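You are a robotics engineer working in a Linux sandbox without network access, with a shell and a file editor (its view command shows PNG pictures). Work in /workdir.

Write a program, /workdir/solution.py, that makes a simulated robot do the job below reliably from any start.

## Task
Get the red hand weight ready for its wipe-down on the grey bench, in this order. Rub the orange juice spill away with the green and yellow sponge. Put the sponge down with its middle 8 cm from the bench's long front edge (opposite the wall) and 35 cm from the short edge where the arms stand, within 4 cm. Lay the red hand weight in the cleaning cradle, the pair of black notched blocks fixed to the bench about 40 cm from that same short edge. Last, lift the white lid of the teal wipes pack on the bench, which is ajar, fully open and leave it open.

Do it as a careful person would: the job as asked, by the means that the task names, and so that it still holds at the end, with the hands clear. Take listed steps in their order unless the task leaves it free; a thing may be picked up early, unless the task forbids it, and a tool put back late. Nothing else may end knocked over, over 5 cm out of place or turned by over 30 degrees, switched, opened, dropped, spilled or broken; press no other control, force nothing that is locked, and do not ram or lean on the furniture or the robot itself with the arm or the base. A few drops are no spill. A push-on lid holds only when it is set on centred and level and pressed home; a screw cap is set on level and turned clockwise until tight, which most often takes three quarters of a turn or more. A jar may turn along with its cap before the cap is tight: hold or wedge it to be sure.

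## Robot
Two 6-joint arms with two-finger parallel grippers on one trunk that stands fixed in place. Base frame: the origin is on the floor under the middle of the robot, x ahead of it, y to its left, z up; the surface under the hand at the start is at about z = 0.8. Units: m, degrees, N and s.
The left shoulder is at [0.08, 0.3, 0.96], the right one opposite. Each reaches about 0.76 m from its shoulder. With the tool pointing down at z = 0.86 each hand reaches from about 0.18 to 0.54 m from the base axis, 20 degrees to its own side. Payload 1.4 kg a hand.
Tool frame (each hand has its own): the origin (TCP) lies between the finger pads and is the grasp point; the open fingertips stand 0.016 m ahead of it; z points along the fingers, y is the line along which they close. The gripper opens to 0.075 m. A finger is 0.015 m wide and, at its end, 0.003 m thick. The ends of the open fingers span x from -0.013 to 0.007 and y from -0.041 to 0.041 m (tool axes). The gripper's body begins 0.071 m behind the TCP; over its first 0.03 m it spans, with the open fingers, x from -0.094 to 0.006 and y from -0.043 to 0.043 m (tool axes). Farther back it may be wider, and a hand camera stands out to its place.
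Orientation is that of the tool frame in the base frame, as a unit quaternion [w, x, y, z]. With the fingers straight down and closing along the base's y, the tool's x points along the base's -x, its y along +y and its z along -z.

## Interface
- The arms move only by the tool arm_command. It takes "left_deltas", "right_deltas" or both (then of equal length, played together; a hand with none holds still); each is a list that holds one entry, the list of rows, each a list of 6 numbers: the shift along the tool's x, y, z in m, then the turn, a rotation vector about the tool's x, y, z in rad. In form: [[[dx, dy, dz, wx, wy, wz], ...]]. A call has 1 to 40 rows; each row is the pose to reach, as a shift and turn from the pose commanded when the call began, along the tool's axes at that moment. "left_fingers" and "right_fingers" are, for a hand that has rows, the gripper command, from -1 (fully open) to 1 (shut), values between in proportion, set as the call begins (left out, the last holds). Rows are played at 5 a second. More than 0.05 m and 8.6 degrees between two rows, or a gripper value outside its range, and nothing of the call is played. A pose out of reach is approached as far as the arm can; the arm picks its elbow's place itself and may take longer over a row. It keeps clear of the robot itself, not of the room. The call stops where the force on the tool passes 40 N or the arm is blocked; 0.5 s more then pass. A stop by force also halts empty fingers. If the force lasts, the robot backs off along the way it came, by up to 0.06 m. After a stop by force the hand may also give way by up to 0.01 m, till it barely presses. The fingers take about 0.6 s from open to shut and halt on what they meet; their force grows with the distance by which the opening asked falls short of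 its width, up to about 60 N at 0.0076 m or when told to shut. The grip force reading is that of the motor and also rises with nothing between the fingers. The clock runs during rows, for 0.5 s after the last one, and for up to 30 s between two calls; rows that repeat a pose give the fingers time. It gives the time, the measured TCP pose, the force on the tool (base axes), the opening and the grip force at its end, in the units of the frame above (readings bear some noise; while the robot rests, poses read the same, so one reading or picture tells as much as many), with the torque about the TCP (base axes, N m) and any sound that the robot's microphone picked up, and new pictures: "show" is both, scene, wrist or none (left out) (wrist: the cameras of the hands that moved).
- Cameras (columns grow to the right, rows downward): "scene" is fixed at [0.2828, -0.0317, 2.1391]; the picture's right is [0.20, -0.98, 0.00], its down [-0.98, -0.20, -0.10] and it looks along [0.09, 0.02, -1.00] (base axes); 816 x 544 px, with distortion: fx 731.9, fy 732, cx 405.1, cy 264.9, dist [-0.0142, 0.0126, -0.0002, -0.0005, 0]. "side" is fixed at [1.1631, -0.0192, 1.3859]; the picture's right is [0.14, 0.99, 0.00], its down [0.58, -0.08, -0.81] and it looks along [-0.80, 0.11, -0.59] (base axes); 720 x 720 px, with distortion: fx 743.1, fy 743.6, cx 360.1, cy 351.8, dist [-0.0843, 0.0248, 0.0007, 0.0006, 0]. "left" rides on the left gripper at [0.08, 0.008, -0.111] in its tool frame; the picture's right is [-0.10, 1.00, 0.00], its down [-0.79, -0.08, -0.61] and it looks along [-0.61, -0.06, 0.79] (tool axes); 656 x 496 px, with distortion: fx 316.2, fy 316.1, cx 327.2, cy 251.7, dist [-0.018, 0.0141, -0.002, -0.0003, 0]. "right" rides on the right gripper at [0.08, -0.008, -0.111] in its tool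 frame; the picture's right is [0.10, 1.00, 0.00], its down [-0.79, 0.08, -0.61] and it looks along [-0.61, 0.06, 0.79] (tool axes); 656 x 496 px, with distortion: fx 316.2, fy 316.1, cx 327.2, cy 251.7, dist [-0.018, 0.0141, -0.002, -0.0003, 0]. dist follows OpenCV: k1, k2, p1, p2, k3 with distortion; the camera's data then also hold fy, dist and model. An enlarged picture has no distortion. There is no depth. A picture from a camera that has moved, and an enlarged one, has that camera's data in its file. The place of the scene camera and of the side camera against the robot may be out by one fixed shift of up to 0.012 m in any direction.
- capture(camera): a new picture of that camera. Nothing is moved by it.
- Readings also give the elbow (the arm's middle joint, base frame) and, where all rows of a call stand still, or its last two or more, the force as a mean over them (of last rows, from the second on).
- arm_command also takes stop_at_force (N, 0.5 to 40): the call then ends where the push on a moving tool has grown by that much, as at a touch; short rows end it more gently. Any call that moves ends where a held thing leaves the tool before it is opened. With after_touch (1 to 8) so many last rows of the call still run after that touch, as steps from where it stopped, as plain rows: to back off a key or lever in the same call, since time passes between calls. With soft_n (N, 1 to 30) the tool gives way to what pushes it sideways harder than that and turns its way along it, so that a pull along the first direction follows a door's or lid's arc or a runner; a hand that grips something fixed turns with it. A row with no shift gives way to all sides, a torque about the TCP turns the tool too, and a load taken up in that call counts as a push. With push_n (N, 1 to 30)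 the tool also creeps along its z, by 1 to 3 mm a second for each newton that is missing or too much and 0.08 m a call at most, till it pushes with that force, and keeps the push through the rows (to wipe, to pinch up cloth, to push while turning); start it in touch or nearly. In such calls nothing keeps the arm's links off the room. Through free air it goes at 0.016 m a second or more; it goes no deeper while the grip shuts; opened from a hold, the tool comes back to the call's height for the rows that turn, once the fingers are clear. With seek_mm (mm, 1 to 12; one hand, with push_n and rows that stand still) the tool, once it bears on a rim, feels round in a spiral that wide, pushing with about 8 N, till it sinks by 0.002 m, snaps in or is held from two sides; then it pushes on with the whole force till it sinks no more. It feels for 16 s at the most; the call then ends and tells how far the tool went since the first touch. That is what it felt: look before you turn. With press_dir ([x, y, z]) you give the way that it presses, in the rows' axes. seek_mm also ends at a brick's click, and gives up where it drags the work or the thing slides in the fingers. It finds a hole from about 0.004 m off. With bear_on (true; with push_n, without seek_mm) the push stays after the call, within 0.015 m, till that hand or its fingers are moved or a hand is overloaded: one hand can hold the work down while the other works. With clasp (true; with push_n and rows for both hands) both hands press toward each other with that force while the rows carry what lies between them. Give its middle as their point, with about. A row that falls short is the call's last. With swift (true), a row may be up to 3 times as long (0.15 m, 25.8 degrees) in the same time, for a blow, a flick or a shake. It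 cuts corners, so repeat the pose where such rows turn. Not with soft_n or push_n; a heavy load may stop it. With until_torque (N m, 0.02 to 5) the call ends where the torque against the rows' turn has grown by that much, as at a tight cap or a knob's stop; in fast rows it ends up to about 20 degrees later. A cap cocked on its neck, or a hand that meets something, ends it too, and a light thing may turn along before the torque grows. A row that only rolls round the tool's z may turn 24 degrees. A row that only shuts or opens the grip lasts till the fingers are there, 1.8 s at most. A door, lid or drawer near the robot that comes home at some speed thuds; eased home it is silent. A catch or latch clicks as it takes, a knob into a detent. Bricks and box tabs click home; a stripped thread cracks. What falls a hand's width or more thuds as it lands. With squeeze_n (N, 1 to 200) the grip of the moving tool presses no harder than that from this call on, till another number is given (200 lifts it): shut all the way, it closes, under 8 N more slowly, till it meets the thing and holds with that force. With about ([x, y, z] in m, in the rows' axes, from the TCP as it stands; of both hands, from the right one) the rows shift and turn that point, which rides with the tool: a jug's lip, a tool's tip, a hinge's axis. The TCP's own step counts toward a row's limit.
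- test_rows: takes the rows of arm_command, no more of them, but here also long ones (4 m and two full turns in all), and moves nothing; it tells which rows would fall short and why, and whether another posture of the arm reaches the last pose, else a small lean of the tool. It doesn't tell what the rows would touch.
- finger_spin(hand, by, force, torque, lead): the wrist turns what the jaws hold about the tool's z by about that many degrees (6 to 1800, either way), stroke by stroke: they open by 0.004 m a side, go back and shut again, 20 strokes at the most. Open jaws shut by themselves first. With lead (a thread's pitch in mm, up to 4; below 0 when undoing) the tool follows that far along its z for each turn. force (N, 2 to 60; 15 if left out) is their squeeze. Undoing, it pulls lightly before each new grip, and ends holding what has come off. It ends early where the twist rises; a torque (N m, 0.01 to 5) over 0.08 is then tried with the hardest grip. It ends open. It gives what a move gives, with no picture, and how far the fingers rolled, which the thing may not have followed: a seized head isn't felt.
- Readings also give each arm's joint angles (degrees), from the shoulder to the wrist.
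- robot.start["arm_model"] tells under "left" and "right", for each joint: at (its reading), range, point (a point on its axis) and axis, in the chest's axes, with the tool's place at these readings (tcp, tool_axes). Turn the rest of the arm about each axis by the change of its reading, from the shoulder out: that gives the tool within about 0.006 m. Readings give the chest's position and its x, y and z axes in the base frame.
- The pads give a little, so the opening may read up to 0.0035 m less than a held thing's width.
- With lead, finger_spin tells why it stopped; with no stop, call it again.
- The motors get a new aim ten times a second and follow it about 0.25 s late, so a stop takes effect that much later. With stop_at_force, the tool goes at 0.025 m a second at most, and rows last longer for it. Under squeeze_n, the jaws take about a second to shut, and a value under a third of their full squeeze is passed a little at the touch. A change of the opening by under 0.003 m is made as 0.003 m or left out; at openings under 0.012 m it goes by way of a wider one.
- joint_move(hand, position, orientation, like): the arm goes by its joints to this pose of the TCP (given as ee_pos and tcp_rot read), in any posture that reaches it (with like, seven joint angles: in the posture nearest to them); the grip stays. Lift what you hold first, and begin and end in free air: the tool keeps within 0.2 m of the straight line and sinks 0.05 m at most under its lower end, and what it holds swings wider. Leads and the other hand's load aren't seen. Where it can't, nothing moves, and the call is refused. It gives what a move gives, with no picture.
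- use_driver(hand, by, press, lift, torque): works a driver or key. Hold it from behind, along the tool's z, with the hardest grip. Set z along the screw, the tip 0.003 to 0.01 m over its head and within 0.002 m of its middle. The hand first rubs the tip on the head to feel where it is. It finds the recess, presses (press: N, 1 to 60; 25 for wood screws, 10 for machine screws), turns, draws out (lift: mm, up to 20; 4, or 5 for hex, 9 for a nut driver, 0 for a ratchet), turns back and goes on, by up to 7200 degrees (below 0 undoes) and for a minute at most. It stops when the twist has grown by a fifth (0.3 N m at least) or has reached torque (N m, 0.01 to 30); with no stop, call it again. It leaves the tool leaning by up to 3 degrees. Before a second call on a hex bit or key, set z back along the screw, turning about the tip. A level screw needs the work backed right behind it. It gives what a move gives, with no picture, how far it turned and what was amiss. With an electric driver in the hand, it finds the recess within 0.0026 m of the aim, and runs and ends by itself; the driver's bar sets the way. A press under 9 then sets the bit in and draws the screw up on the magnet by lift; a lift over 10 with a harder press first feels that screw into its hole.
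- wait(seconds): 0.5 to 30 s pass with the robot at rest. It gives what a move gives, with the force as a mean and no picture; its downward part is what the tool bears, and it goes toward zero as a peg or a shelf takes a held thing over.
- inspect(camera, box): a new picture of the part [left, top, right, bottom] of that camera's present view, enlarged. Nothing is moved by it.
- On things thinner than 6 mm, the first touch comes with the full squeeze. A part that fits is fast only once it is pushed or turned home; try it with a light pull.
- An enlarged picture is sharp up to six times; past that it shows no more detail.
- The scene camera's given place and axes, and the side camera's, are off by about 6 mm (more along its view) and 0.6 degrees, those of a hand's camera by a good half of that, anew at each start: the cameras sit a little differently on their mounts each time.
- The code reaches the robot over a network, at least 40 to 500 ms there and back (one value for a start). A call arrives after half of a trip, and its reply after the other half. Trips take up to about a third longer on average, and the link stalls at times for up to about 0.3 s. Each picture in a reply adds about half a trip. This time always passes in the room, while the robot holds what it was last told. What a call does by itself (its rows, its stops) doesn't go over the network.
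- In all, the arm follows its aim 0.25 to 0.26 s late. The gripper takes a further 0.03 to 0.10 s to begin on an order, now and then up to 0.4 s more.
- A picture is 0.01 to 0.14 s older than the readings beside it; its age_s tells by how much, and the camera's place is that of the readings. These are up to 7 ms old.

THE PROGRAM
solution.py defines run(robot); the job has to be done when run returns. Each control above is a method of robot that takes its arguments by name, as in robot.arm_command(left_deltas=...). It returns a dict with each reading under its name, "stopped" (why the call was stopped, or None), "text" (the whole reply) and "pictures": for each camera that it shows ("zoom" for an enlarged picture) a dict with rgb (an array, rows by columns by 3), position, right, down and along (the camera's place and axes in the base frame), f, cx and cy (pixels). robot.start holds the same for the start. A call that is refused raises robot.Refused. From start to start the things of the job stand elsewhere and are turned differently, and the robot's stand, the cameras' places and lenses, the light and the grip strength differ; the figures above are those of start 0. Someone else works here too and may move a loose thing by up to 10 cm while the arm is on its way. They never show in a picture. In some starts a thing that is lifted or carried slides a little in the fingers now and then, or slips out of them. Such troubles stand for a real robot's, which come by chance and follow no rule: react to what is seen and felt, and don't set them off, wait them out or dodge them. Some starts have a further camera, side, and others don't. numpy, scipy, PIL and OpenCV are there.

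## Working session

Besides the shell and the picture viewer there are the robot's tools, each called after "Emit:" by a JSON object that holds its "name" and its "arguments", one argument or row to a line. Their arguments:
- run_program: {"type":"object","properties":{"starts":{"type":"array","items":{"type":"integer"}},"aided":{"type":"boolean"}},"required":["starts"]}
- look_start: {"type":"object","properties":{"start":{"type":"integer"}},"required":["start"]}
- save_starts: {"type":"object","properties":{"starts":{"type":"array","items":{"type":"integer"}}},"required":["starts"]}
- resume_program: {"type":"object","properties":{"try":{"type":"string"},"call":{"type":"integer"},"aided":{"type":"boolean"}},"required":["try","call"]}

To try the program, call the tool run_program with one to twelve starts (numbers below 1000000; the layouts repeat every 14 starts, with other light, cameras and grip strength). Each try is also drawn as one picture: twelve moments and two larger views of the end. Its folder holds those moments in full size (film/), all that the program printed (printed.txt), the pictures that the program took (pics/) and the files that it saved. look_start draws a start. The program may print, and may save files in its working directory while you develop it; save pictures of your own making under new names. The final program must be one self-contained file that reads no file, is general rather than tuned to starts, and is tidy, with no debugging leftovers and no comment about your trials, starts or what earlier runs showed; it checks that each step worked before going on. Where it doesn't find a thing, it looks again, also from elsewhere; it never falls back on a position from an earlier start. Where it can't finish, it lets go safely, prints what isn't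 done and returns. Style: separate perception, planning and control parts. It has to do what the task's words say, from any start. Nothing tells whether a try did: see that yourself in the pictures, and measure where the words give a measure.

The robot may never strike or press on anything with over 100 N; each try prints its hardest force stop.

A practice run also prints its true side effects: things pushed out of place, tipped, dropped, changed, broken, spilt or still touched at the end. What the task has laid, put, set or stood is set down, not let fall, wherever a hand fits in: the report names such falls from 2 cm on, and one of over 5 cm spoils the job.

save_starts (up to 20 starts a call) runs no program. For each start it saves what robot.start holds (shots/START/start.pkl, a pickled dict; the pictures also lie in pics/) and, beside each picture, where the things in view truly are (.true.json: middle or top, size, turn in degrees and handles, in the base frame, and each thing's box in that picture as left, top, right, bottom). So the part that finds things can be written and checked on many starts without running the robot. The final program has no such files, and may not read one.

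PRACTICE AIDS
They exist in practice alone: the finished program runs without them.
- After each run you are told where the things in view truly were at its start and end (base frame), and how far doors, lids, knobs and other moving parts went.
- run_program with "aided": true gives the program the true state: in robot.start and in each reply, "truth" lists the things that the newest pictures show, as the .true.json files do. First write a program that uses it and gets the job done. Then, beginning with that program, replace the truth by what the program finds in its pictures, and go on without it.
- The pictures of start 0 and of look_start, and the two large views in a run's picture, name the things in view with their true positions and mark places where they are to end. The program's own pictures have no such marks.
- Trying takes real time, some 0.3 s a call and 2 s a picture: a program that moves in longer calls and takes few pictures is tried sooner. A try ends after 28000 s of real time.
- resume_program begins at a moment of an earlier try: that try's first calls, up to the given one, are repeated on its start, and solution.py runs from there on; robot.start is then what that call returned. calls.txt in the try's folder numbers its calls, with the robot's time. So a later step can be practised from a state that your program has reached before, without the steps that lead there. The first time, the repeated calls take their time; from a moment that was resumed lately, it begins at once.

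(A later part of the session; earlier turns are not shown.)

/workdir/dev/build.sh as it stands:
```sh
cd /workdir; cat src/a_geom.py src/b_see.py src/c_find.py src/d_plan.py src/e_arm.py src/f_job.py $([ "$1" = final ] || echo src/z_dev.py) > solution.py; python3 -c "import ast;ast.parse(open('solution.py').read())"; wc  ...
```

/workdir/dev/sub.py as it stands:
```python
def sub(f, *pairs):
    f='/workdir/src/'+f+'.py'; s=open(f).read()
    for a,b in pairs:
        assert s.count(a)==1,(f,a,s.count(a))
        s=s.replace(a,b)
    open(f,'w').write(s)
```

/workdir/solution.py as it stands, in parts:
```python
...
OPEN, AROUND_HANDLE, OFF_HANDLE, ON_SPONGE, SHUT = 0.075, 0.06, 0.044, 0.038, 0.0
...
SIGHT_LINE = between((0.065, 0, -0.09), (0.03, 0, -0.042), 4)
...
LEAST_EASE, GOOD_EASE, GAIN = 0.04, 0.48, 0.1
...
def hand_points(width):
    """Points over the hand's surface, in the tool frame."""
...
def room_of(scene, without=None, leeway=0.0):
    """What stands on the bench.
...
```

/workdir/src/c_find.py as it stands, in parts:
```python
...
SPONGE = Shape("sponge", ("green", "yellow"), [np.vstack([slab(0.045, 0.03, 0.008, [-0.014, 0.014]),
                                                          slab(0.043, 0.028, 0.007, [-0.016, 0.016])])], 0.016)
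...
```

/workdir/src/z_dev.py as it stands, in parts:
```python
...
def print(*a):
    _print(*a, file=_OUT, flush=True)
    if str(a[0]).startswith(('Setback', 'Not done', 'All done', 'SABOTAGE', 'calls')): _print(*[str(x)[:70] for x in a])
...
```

View /workdir/runs/044_start23/film.png

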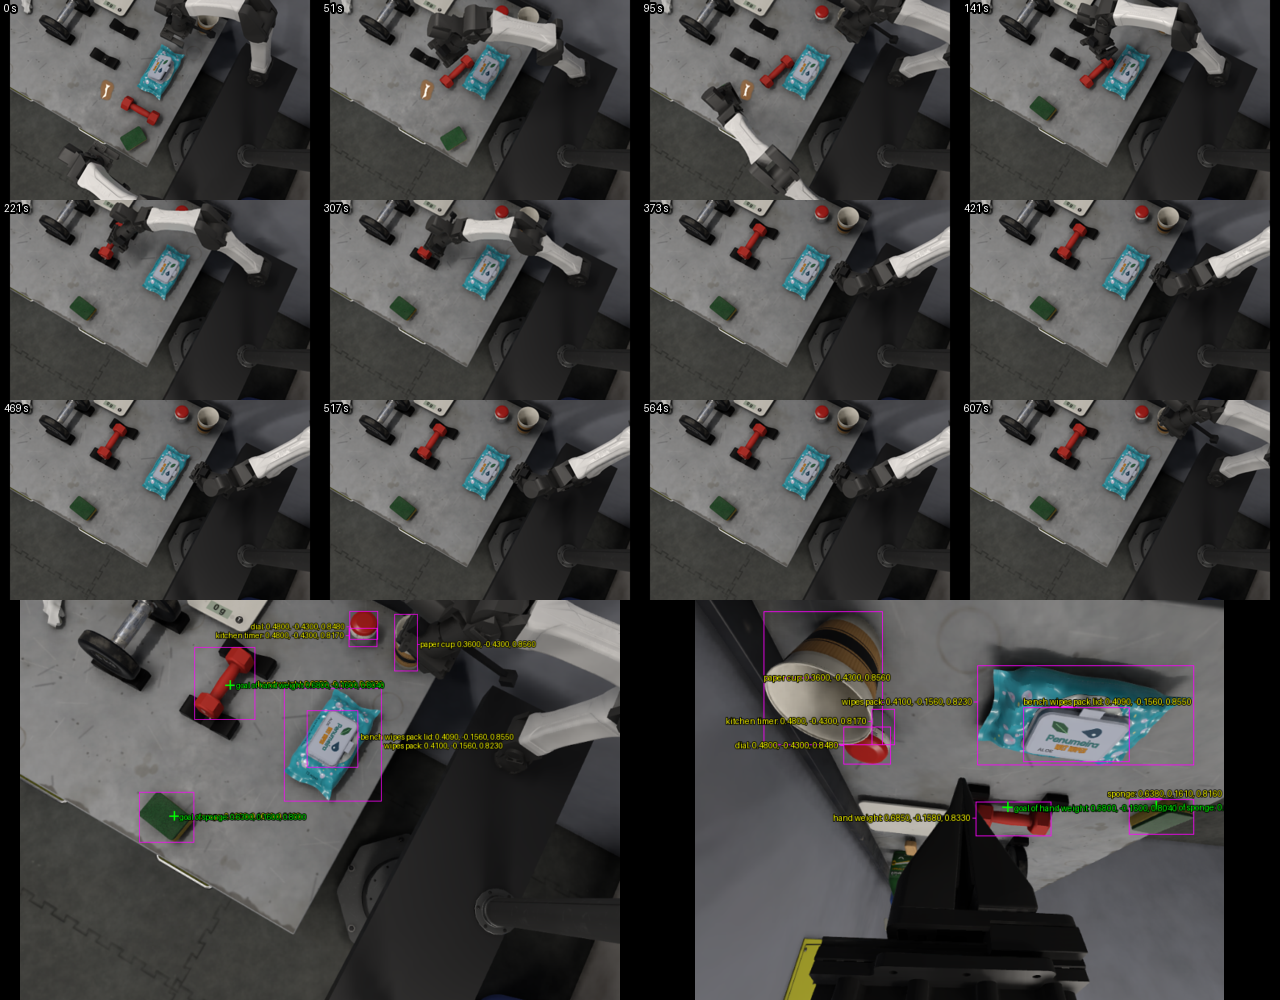

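```bash
cd /workdir; python3 - <<'EOF'
import glob,re
for f in sorted(glob.glob('runs/0[23][0-9]_*/trace.txt')):
    n=f.split('/')[1]
    if int(n[:3]) not in (23,29,30,31,32,35,36,37,38,39): continue
    L=open(f).read().split('\n'); prev=None
    for i,l in enumerate(L):
        m=re.search(r'survey .*weight T\(\[([^\]]*)\] yaw (\S+)\).*cradle T\(\[([^\]]*)\]',l)
        if m: prev=m
        if l.startswith('Setback') and ('left the' in l):
            nx=next((re.search(r'weight T\(\[([^\]]*)\] yaw (\S+)\)',x) for x in L[i:] if 'survey' in x),None)
            step=[x for x in L[:i] if '|' in x[:8]][-2:]
            print(n,int(n.split('start')[1])%14,l[9:48],'| from',prev.group(1)[:13],'to',nx and nx.group(1),nx and nx.group(2),'cr',prev.group(3)[:12],step[0].split()[1])
EOF
```

```text
029_start1018 10 stopped in row 9 (right hand): the held | from 0.401, 0.169, to 0.439, 0.163, 0.826 67 cr 0.727, -0.06 cradle_weight
030_start1016 8 stopped in row 12 (right hand): the hel | from 0.392, 0.111, to 0.46, 0.106, 0.826 68 cr 0.738, -0.15 cradle_weight
030_start1016 8 stopped in row 16 (right hand): the hel | from 0.46, 0.106,  to 0.74, -0.161, 0.832 89 cr 0.738, -0.15 cradle_weight
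030_start47 5 stopped in row 10 (left hand): the held | from 0.421, 0.149, to 0.44, 0.208, 0.826 164 cr 0.733, -0.05 use_sponge
030_start48 6 stopped in row 8 (left hand): the held  | from 0.475, 0.177, to 0.474, 0.176, 0.826 127 cr 0.743, -0.09 cradle_weight
030_start48 6 stopped in row 10 (right hand): the hel | from 0.414, 0.094, to 0.432, 0.1, 0.826 65 cr 0.743, -0.09 cradle_weight
031_start56 0 stopped in row 10 (right hand): the hel | from 0.45, 0.167,  to None None cr 0.689, -0.05 cradle_weight
031_start65 9 stopped in row 8 (right hand): the held | from 0.413, 0.039, to 0.413, 0.017, 0.826 3 cr 0.674, -0.17 cradle_weight
031_start65 9 stopped in row 10 (right hand): the hel | from 0.413, 0.017, to 0.413, 0.034, 0.826 163 cr 0.674, -0.17 cradle_weight
031_start68 12 stopped in row 7 (right hand): the held | from 0.397, 0.085, to 0.395, 0.079, 0.826 13 cr 0.718, -0.11 cradle_weight
032_start70 0 stopped in row 10 (right hand): the hel | from 0.439, 0.172, to 0.441, 0.181, 0.826 170 cr 0.681, -0.05 cradle_weight
032_start73 3 stopped in row 8 (right hand): the held | from 0.382, 0.139, to 0.38, 0.137, 0.826 60 cr 0.69, -0.106 cradle_weight
032_start74 4 stopped in row 29 (left hand): the held | from 0.417, 0.164, to 0.412, 0.126, 0.826 87 cr 0.683, -0.11 use_sponge
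032_start75 5 stopped in row 7 (left hand): the held  | from 0.448, 0.271, to 0.447, 0.273, 0.826 162 cr 0.728, -0.05 use_sponge
035_start90 6 stopped in row 7 (right hand): the held | from 0.394, 0.112, to 0.396, 0.111, 0.826 88 cr 0.738, -0.11 cradle_weight
035_start91 7 stopped in row 7 (right hand): the held | from 0.344, 0.094, to 0.35, 0.094, 0.826 71 cr 0.689, -0.11 cradle_weight
035_start91 7 stopped in row 12 (right hand): the hel | from 0.35, 0.094,  to 0.476, 0.127, 0.826 86 cr 0.689, -0.11 cradle_weight
036_start122 10 stopped in row 7 (right hand): the held | from 0.391, 0.161, to 0.394, 0.164, 0.826 73 cr 0.724, -0.05 cradle_weight
037_start227 3 stopped in row 8 (right hand): the held | from 0.364, 0.212, to 0.365, 0.208, 0.826 60 cr 0.672, -0.10 cradle_weight
038_start216 6 stopped in row 9 (left hand): the held  | from 0.429, 0.125, to 0.454, 0.145, 0.826 125 cr 0.731, -0.10 use_sponge
038_start216 6 stopped in row 6 (right hand): the held | from 0.383, 0.128, to 0.383, 0.127, 0.826 90 cr 0.731, -0.10 cradle_weight
038_start220 10 stopped in row 7 (left hand): the held  | from 0.396, 0.182, to 0.393, 0.182, 0.826 71 cr 0.728, -0.04 use_sponge
038_start229 5 stopped in row 7 (left hand): the held  | from 0.396, 0.15,  to 0.417, 0.144, 0.826 72 cr 0.722, -0.05 use_sponge
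```

```bash
cd /workdir/dev; cat > e3.py <<'EOF'
from sub import sub
sub('f_job',
("""        if plan.ease < LEAST_EASE:
            self.scene.leeway = min(self.scene.leeway + 0.004, self.MOST_LEEWAY)
        if plan.ease < least:
""","""        if plan.ease < least:
"""),
("""        If there is no plan at all, the next attempt gets more leeway.\"\"\"
""","""        If it is impossible from the outset, the next attempt gets more leeway.\"\"\"
        if plan.ease < LEAST_EASE:
            self.scene.leeway = min(self.scene.leeway + 0.004, self.MOST_LEEWAY)
"""))
sub('d_plan',
("""    room, points, plans = room_of(scene, SPONGE), np.vstack([hand_points(OPEN), SIGHT_LINE]), []
""","""    room, points, plans = room_of(scene, SPONGE, scene.leeway), np.vstack([hand_points(OPEN), SIGHT_LINE]), []
"""))
EOF
python3 e3.py; cd ..; diff -r bak/src_040 src; sh dev/build.sh final; awk 'length>120' solution.py | wc -l; cp solution.py bak/final_045.py; mkdir -p bak/src_045; cp src/*.py bak/src_045/; sed -n 1,320p src/c_find.py
```

```text
diff -r bak/src_040/d_plan.py src/d_plan.py
18c18,20
<     """Where things are. things maps each loose shape that lies on the bench to its pose."""
---
>     """Where things are. things maps each loose shape that lies on the bench to its pose.
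> 
>     leeway is how far the hand may brush past things, or fall short, to take one that can't be taken otherwise."""
23a26
>     leeway: float = 0.0
90c93,94
<     def __init__(self, parts):
---
>     def __init__(self, parts, leeway=0.0):
>         self.leeway = leeway
101c105
< def room_of(scene, without=None):
---
> def room_of(scene, without=None, leeway=0.0):
115c119
<     return Boxes(parts)
---
>     return Boxes(parts, leeway)
124c128
<         ease = min(ease, arm.reach(T)[1] / 0.025)
---
>         ease = min(ease, (arm.reach(T)[1] + room.leeway / 2) / 0.025)
130c134,135
<         gaps = np.minimum(room.clearance(placed), placed[:, 2] - BENCH_Z + np.maximum(0.006 - 0.1 * behind, 0))
---
>         height = placed[:, 2] - BENCH_Z + np.maximum(0.006 - 0.1 * behind, 0)
>         gaps = np.minimum(room.clearance(placed) + room.leeway, height)
270c275
<     room, points, plans = room_of(scene, SPONGE), np.vstack([hand_points(OPEN), SIGHT_LINE]), []
---
>     room, points, plans = room_of(scene, SPONGE, scene.leeway), np.vstack([hand_points(OPEN), SIGHT_LINE]), []
369,370c374,375
<     """With much lean the fingers open less, or the lower one would meet the bench."""
<     room, T = room_of(scene, WEIGHT), scene.things[WEIGHT]
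---
>     """The fingers open less in a tight place, and with much lean, where the lower one would meet the bench."""
>     room, T = room_of(scene, WEIGHT, scene.leeway), scene.things[WEIGHT]
372c377
<         opening = AROUND_HANDLE if abs(lean) < 28 else OFF_HANDLE
---
>         opening = AROUND_HANDLE if abs(lean) < 28 and not scene.leeway else OFF_HANDLE
diff -r bak/src_040/f_job.py src/f_job.py
10c10
<     MOST_TRIES, MOST_STAGINGS = 9, 5
---
>     MOST_TRIES, MOST_STAGINGS, MOST_LEEWAY = 12, 5, 0.016
114c114,117
<         An arm's first look can change much; if the plan turns out far harder than it seemed, the step is begun anew."""
---
>         An arm's first look can change much; if the plan turns out far harder than it seemed, the step is begun anew.
>         If it is impossible from the outset, the next attempt gets more leeway."""
>         if plan.ease < LEAST_EASE:
>             self.scene.leeway = min(self.scene.leeway + 0.004, self.MOST_LEEWAY)
159c162
<         self.scene = self.scene.without(shape)
---
>         self.scene = replace(self.scene.without(shape), leeway=0.0)
Only in src: x_sab2.py
1626 solution.py
0


# ---------------------------------------------------------------- perception: the things of the job

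def ring(x, radius, corners):
    angles = np.arange(corners) * 2 * np.pi / corners
    return np.c_[np.full(corners, x), radius * np.cos(angles), radius * np.sin(angles)]


def slab(half_x, half_y, radius, heights):
    """Outlines of a rounded rectangle, in order, at each of the heights."""
    angles = np.radians([quarter + step for quarter in (0, 90, 180, 270) for step in (1, 23, 45, 67, 89)])
    way = np.c_[np.cos(angles), np.sin(angles)]
    flat = np.sign(way) * [half_x - radius, half_y - radius] + radius * way
    return np.vstack([np.c_[flat, np.full(len(flat), z)] for z in heights])


@dataclass(frozen=True, eq=False)
class Shape:
    """A thing's colours, its convex parts (x is its long way), its origin's height over the bench and its weight."""
    name: str
    colours: tuple
    parts: list
    rest: float = 0.0
    newtons: float = 0.0

    def at(self, T):
        return [apply(T, part) for part in self.parts]


HEAD = np.vstack([ring(0.046, 0.0255, 6), ring(0.0505, 0.03, 6), ring(0.078, 0.03, 6), ring(0.0826, 0.0255, 6)])
HANDLE = np.vstack([ring(x, 0.015 - 1.2 * x * x, 12) for x in (-0.05, -0.025, 0, 0.025, 0.05)])
WEIGHT = Shape("weight", ("red",), [HEAD, HEAD * [-1, 1, 1], HANDLE], 0.026, 9.8)
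SPONGE = Shape("sponge", ("green", "yellow"), [np.vstack([slab(0.045, 0.03, 0.008, [-0.014, 0.014]),
                                                          slab(0.043, 0.028, 0.007, [-0.016, 0.016])])], 0.016)
PACK = Shape("pack", ("teal",), [np.vstack([slab(0.08, 0.04, 0.01, [0.001]), slab(0.082, 0.055, 0.01, [0.01, 0.028]),
                                            slab(0.07, 0.04, 0.01, [0.044]),
                                            grid([-0.111, 0.111], [-0.058, 0.058], [0.0236])])])
NOTCH = np.array([(0, 0), (0.014, 0.004), (0.051, 0.024), (0.065, 0.019), (0.065, 0)])
RAMP = np.array([(x, y, z) for x in (0.061, 0.105) for y, z in NOTCH])
CRADLE = Shape("cradle", ("black",), [RAMP * [a, b, 1] for a in (1, -1) for b in (1, -1)]
               + [grid([0.061 * a, 0.105 * a], [-0.065, 0.065], [0, 0.004]) for a in (1, -1)])
LOOSE = (SPONGE, WEIGHT, PACK)
SPONGE_ON_EDGE = pose([0, 0, 0.033], rot("x", 90))
CRADLE_SEAT = 0.004
HINGE = np.array([0.0, -0.037, 0.05])
LID = grid([-0.055, 0.055], [0, 0.083], [-0.002, 0.008])
LID_FRONT = np.array([between((0.016 * side, 0.073, 0.003), (0.038 * side, 0.073, 0.003), 12) for side in (1, -1)])
LID_AJAR, LID_OPEN = 30.0, 150.0
FINGER_EDGES = np.array([[(0.008, 0.0105, -0.03), (0.008, 0, 0.015)], [(-0.004, 0, 0.015), (-0.0105, 0, 0.008)],
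                         [(-0.0105, 0, 0.008), (-0.045, 0, -0.03)]])


def lid_pose(pack, angle):
    """The lid's frame: x along the hinge, y toward its tab."""
    return pack @ pose(HINGE, rot("x", angle))


def sample(image, pixels):
    """The image's values at an array of pixel positions."""
    flat = np.asarray(pixels, np.float32).reshape(-1, pixels.shape[-2], 2)
    values = cv2.remap(image, flat[..., 0], flat[..., 1], cv2.INTER_LINEAR, borderMode=cv2.BORDER_REPLICATE)
    return values.reshape(pixels.shape[:-1] + image.shape[2:])


def pixels_of(mask):
    return np.argwhere(mask)[:, ::-1]


def footprint(view, mask, z):
    """Middle, length, width and yaw of the rectangle round a mask, laid on the plane at z."""
    points = view.on_plane(cv2.convexHull(pixels_of(mask))[:, 0], z)[:, :2]
    middle, sides, yaw = cv2.minAreaRect(points.astype(np.float32))
    return np.array(middle), max(sides), min(sides), yaw if sides[0] > sides[1] else yaw + 90


def colour_mask(view, shape):
    return cv2.morphologyEx(view.mask(*shape.colours), cv2.MORPH_CLOSE, np.ones((5, 5), np.uint8))


def shape_outline(view, shape, mask, hidden=None):
    """The outline to fit a shape to; the pack's print and lid notch its mask, so only its hull counts."""
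    points = outline(view, mask, hidden)
    if shape is PACK and len(points):
        hull = cv2.convexHull(pixels_of(mask))
        points = points[[cv2.pointPolygonTest(hull, tuple(point), True) < 1.5 for point in points]]
    return points


def robust_fit(misfit, guess):
    for scale in (20, 1):
        guess = least_squares(misfit, guess, loss="soft_l1", f_scale=scale, x_scale=0.01, max_nfev=30).x
    return guess


def fit_on_plane(view, shape, mask, guess, hidden=None):
    """The pose, shifted and turned about the vertical from a guess, that best explains the mask, and its misfit (m)."""
    points = shape_outline(view, shape, mask, hidden)
    if len(points) < 25:
        return guess, math.inf
    pixel = np.linalg.norm(guess[:3, 3] - view.frame[:3, 3]) / view.focal[0]

    def moved(x):
        return nudged(guess, np.array([x[0], x[1], 0, 0, 0, x[2]]))

    def misfit(x):
        blur = x[3] / pixel
        return np.r_[outline_misfit(view, points, shape.at(moved(x))) - blur, x[:3] / [0.02, 0.02, 0.3], 4 * blur]

    x = robust_fit(misfit, np.zeros(4))
    return moved(x), np.percentile(abs(misfit(x)[:-4]), 75) * pixel


def find(view, shape, space):
    """The pose of a thing lying on the bench, or None. space: points that span where it may be."""
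    length, width = np.ptp(np.vstack(shape.parts), axis=0)[:2]
    inside = view.paint([space])
    masks = blobs(colour_mask(view, shape) & inside, 100)
    pieces = [(mask, footprint(view, mask, BENCH_Z + 0.025)[0]) for mask in masks]
    pieces = [piece for piece in pieces if near_patch(space, piece[1], 0.01)][:4]
    groups = [sum(mask for mask, b in pieces if np.linalg.norm(a - b) < 0.85 * length) for _, a in pieces[:1]]
    stances = [(pose(shape.rest * UP), 0.0)] + ([(SPONGE_ON_EDGE, 0.001)] if shape is SPONGE else [])
    best, least = None, 0.0045
    for mask in [mask for mask, _ in pieces] + groups:
        middle, long, wide, yaw = footprint(view, mask, BENCH_Z + 0.025)
        if not (0.8 < long / length < 1.6 and 0.45 < wide / width < 1.9):
            continue
        for turn, (stance, doubt) in itertools.product((0, 90) if long < 1.3 * wide else (0,), stances):
            T, misfit = fit_on_plane(view, shape, mask, level_pose([*middle, BENCH_Z], yaw + turn) @ stance, 1 - inside)
            if misfit + doubt < least:
                best, least = T, misfit + doubt
    return best if best is None or lies_flat(best) else facing_green(view, best)


def lies_flat(T):
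    return T[2, 2] > 0.5


def facing_green(view, T):
    """The pose of the sponge on its edge, turned so that its z points out of the green face."""
    inside = view.paint(SPONGE.at(T))
    green = pixels_of(view.mask("green") & inside)
    way = np.diff(view.project(apply(T, [[0, 0, 0], [0, 0, 0.01]])), axis=0)[0]
    return T if ((green - pixels_of(inside).mean(axis=0)) @ way).sum() > 0 else T @ pose(rotation=rot("y", 180))


def find_cradle(view):
    """The nearest pair of empty black blocks side by side; the frame's y points toward the arms."""
    blocks = [(mask, *footprint(view, mask, BENCH_Z + 0.012)) for mask in blobs(view.mask("black"), 200)]
    blocks = [block for block in blocks if 0.11 < block[2] < 0.17 and 0.035 < block[3] < 0.075]
    found = []
    for a, b in itertools.combinations(blocks, 2):
        apart = a[1] - b[1]
        if abs(np.linalg.norm(apart) - 0.166) < 0.02 and abs(wrap(a[4] - b[4], 180)) < 15:
            yaw = math.degrees(math.atan2(apart[1], apart[0])) % 180
            T, misfit = fit_on_plane(view, CRADLE, a[0] | b[0], level_pose([*(a[1] + b[1]) / 2, BENCH_Z], yaw))
            if misfit < 0.0045:
                found.append(T)
    return min(found, key=lambda T: T[0, 3], default=None)


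def borne_by(cradle, T):
    """The weight's level pose T, raised and pitched as far as the blocks under it require."""
    body = np.vstack(WEIGHT.parts)
    x, y, z = apply(inverse(cradle) @ T, body).T
    ground = np.where((abs(abs(x) - 0.083) < 0.018) & (abs(y) < 0.061), np.interp(abs(y), *NOTCH.T), 0)
    slopes = np.linspace(-0.3, 0.3, 61)
    lifts = (ground - z - slopes[:, None] * body[:, 0]).max(axis=1)
    return shifted(T, lifts.min() * UP) @ pose(rotation=rot("y", -math.degrees(slopes[lifts.argmin()])))


def find_bench(view, cradle):
    """The bench's frame at the corner of its front and short edges: x along the front edge, y out over it.

    An edge is the first long straight step from grey to darker on the way out from the cradle."""
    frame = cradle @ pose(rotation=rot("z", -90))
    short_edge = np.arange(0.33, 0.47, 0.002), [-1, 0, 0], ([0, -0.2, 0], [0, 0.35, 0])
    front_edge = np.arange(0.2, 0.65, 0.002), [0, 1, 0], ([-0.35, 0, 0], [0.1, 0, 0])
    corner = []
    for distances, outward, ends in (short_edge, front_edge):
        pixels = view.project(apply(frame, distances[:, None, None] * outward + between(*ends, 80)))
        brightness, grey = np.log(sample(view.value, pixels) + 0.1), sample(view.saturation, pixels) < 0.25
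        steps = np.median((brightness[:-6] - brightness[6:]) * grey[:-6], axis=1)
        if steps.max() < 0.2:
            return None
        first = np.argmax(steps >= 0.2)
        corner.append(distances[first + 3 + steps[first:first + 10].argmax()] * np.array(outward))
    return frame @ pose(sum(corner))


def facing_arms(pack):
    """The pack's pose with its y, the side where the lid gapes, toward the arms."""
    return level_pose(pack[:3, 3], yaw_of(pack) % 180)


def find_spill(view, within, covered):
    """Points round the juice on the bench, with its glint; none if it is clean. covered: parts in the way."""
    free = 1 - grown(view.paint(covered), 3)
    juice = view.mask("orange") & free
    glint = (view.value > 1.45).astype(np.uint8) & free
    pieces = [piece for piece in blobs(grown(juice | glint, 1), 12) if (piece & juice).any()]
    rims = [view.on_plane(cv2.convexHull(pixels_of(piece))[:, 0], BENCH_Z) for piece in pieces]
    rims = [rim for rim in rims if within(rim.mean(axis=0)) and 0.004 < np.ptp(rim, axis=0).max() < 0.2]
    rims = [rim for rim in rims if np.linalg.norm(rim.mean(axis=0) - rims[0].mean(axis=0)) < 0.1]
    return np.vstack(rims + [NO_POINTS])


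def measure_lid(view, pack):
    """The lid's angle, from the farthest place behind the pack at which its front rim shows as an edge."""
    image, across = np.log(view.rgb + 0.1), 0.0012 * pack[:3, 1]
    for angle in np.arange(LID_OPEN + 6, 105, -1):
        front = apply(lid_pose(pack, angle), LID_FRONT)
        contrast = sample(image, view.project(front + across)) - sample(image, view.project(front - across))
        if np.linalg.norm(contrast.mean(axis=1), axis=1).min() > 0.15:
            return min(angle, LID_OPEN)
    return LID_AJAR


def measure_overhang(view, T, way, hand):
    """How far the weight's end lies beyond its place at T, along the unit vector way; None if the hand hides it."""
    seen, expected = mask_near(view, WEIGHT, T, 60), view.paint(WEIGHT.at(T))
    end = view.paint([T[:3, 3] + 0.09 * way + grid([-0.004, 0.004], [-0.004, 0.004], [0])])
    if not seen.any() or (end & view.paint([hand])).any():
        return None
    reaches = [(view.on_plane(pixels_of(mask), T[2, 3]) @ way).max() for mask in (seen, expected)]
    return reaches[0] - reaches[1]


def find_mount(view, tool, width):
    """The hand camera's true place in the tool frame, from the open fingers' edges, and how clear these were."""
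    mount = inverse(tool) @ view.frame
    points, normals = [], []
    for side in (1, -1):
        edges = (FINGER_EDGES + [0, width / 2, 0]) * [1, side, 1]
        inside = view.project(edges.mean(axis=(0, 1)), mount)
        for a, b in edges:
            start, end = view.project(np.array([a, b]), mount)
            normal = (end - start)[::-1] * [1, -1] / np.linalg.norm(end - start)
            count = 2 + int(np.linalg.norm(end - start) / 4)
            points.append(between(a, b, count))
            normals += [normal * np.sign(normal @ (start - inside))] * count
    points, normals = np.vstack(points), np.array(normals)
    brightness = np.log(view.value + 0.1)
    shift = np.zeros(3)
    for step, reach in ((0.0015, 9), (0.0004, 4)):
        shifts = shift + step * grid(*[range(-reach, reach + 1)] * 3)
        pixels = view.project(points - shifts[:, None], mount)
        contrast = sample(brightness, pixels + 2 * normals) - sample(brightness, pixels - 2 * normals)
        contrast = np.clip(contrast, -0.1, 0.6).mean(axis=1)
        shift = shifts[contrast.argmax()]
    return shifted(mount, shift), contrast.max()


def hand_mask(view, tool, width):
    """The pixels that the dark fingers and gripper body take up."""
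    finger = grid([-0.1, 0.012], [width / 2 - 0.008, width / 2 + 0.04], [-0.08, 0.022])
    parts = [finger, finger * [1, -1, 1], grid([-0.1, 0.01], [-0.08, 0.08], [-0.1, -0.05])]
    dark = (view.value < 0.55) & (view.saturation * view.value < 0.1)
    return grown(dark.astype(np.uint8) & view.paint([apply(tool, part) for part in parts]), 2)


def mask_near(view, shape, T, pixels):
    """The pieces of the thing's colour that lie mostly within so many pixels of its place, without thin strips."""
    expected, mask = grown(view.paint(shape.at(T)), pixels), colour_mask(view, shape)
    if shape is not PACK:
        radius = max(2, round(0.005 * view.focal[0] / np.linalg.norm(T[:3, 3] - view.frame[:3, 3])))
        filled = sum(blobs(mask, 100), np.zeros_like(mask))
        mask = filled & grown(1 - grown(1 - filled, radius), radius + 4)
    pieces = [piece for piece in blobs(mask, 100) if (piece & expected).sum() > 0.4 * piece.sum()]
    return np.max([sealed(view, piece) for piece in pieces] + [np.zeros_like(mask)], axis=0)


def sealed(view, piece):
    """The piece with those holes filled that the picture's edge has cut open, such as lettering."""
    hull = cv2.fillConvexPoly(np.zeros_like(piece), cv2.convexHull(pixels_of(piece)), 1)
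    return next(blobs(piece | hull & grown(view.beyond, 2)))


def register(view, tool, width, shape, T, tilt_doubt):
    """The step from the believed to the true tool pose, seen by the hand camera against a thing at T; or None.

    Outline points far from the silhouette lose their say stage by stage.
    A fit counts by how much of the silhouette shows in the picture."""
    mount, mask = inverse(tool) @ view.frame, mask_near(view, shape, T, 50)
    others = view.mask(*(colour for other in LOOSE if other is not shape for colour in other.colours))
    hidden = hand_mask(view, tool, width) | others & (1 - mask)
    whole, main = (shape_outline(view, shape, part, hidden) for part in (mask, next(blobs(mask), mask)))
    if len(main) < 40:
        return None
    from_border = cv2.distanceTransform(1 - cv2.morphologyEx(mask, cv2.MORPH_GRADIENT, np.ones((3, 3))), cv2.DIST_L2, 3)
    spread = np.array([0.012, 0.012, 0.01, tilt_doubt, tilt_doubt, 0.05])
    blur, least_shown = (2.5, 0.45) if shape is PACK else (1.0, 0.65)
    fits = []
    for roll, first in itertools.product((0, 20, 40) if shape is WEIGHT else (0,), (40, 12)):
        parts = shape.at(T @ pose(rotation=rot("x", roll)))

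        def tempered(step, points, scale):
            distances = outline_misfit(view, points, parts, nudged(tool, step) @ mount) / blur
            return np.r_[distances / np.hypot(1, distances / scale) * math.sqrt(20 / len(points)), step / spread]

        step = np.zeros(6)
        for stage in ((main, first), (main, first / 3), (whole, 4)):
            step = least_squares(tempered, step, x_scale=spread, max_nfev=20, args=stage).x
        silhouette = outline(view, view.paint(parts, nudged(tool, step) @ mount), hidden)
        shown = np.mean(1 / (1 + (sample(from_border, silhouette) / (2 * blur)) ** 2)) if len(silhouette) > 40 else 0
        if shown > least_shown and np.all(abs(step) < [0.045, 0.045, 0.035, 0.18, 0.18, 0.3]):
            fits.append((shown - 0.004 * np.sum((step / spread) ** 2) - 0.02 * bool(roll), step))
    return max(fits, key=lambda fit: fit[0])[1] if fits else None


def has_moved(before, now, shape, T):
    """Whether a fixed camera shows a thing's colours near its place where it showed none before."""
    fresh = now.mask(*shape.colours) & (1 - grown(before.mask(*COLOURS), 2)) & grown(now.paint(shape.at(T)), 65)
    return fresh.sum() > 130
```

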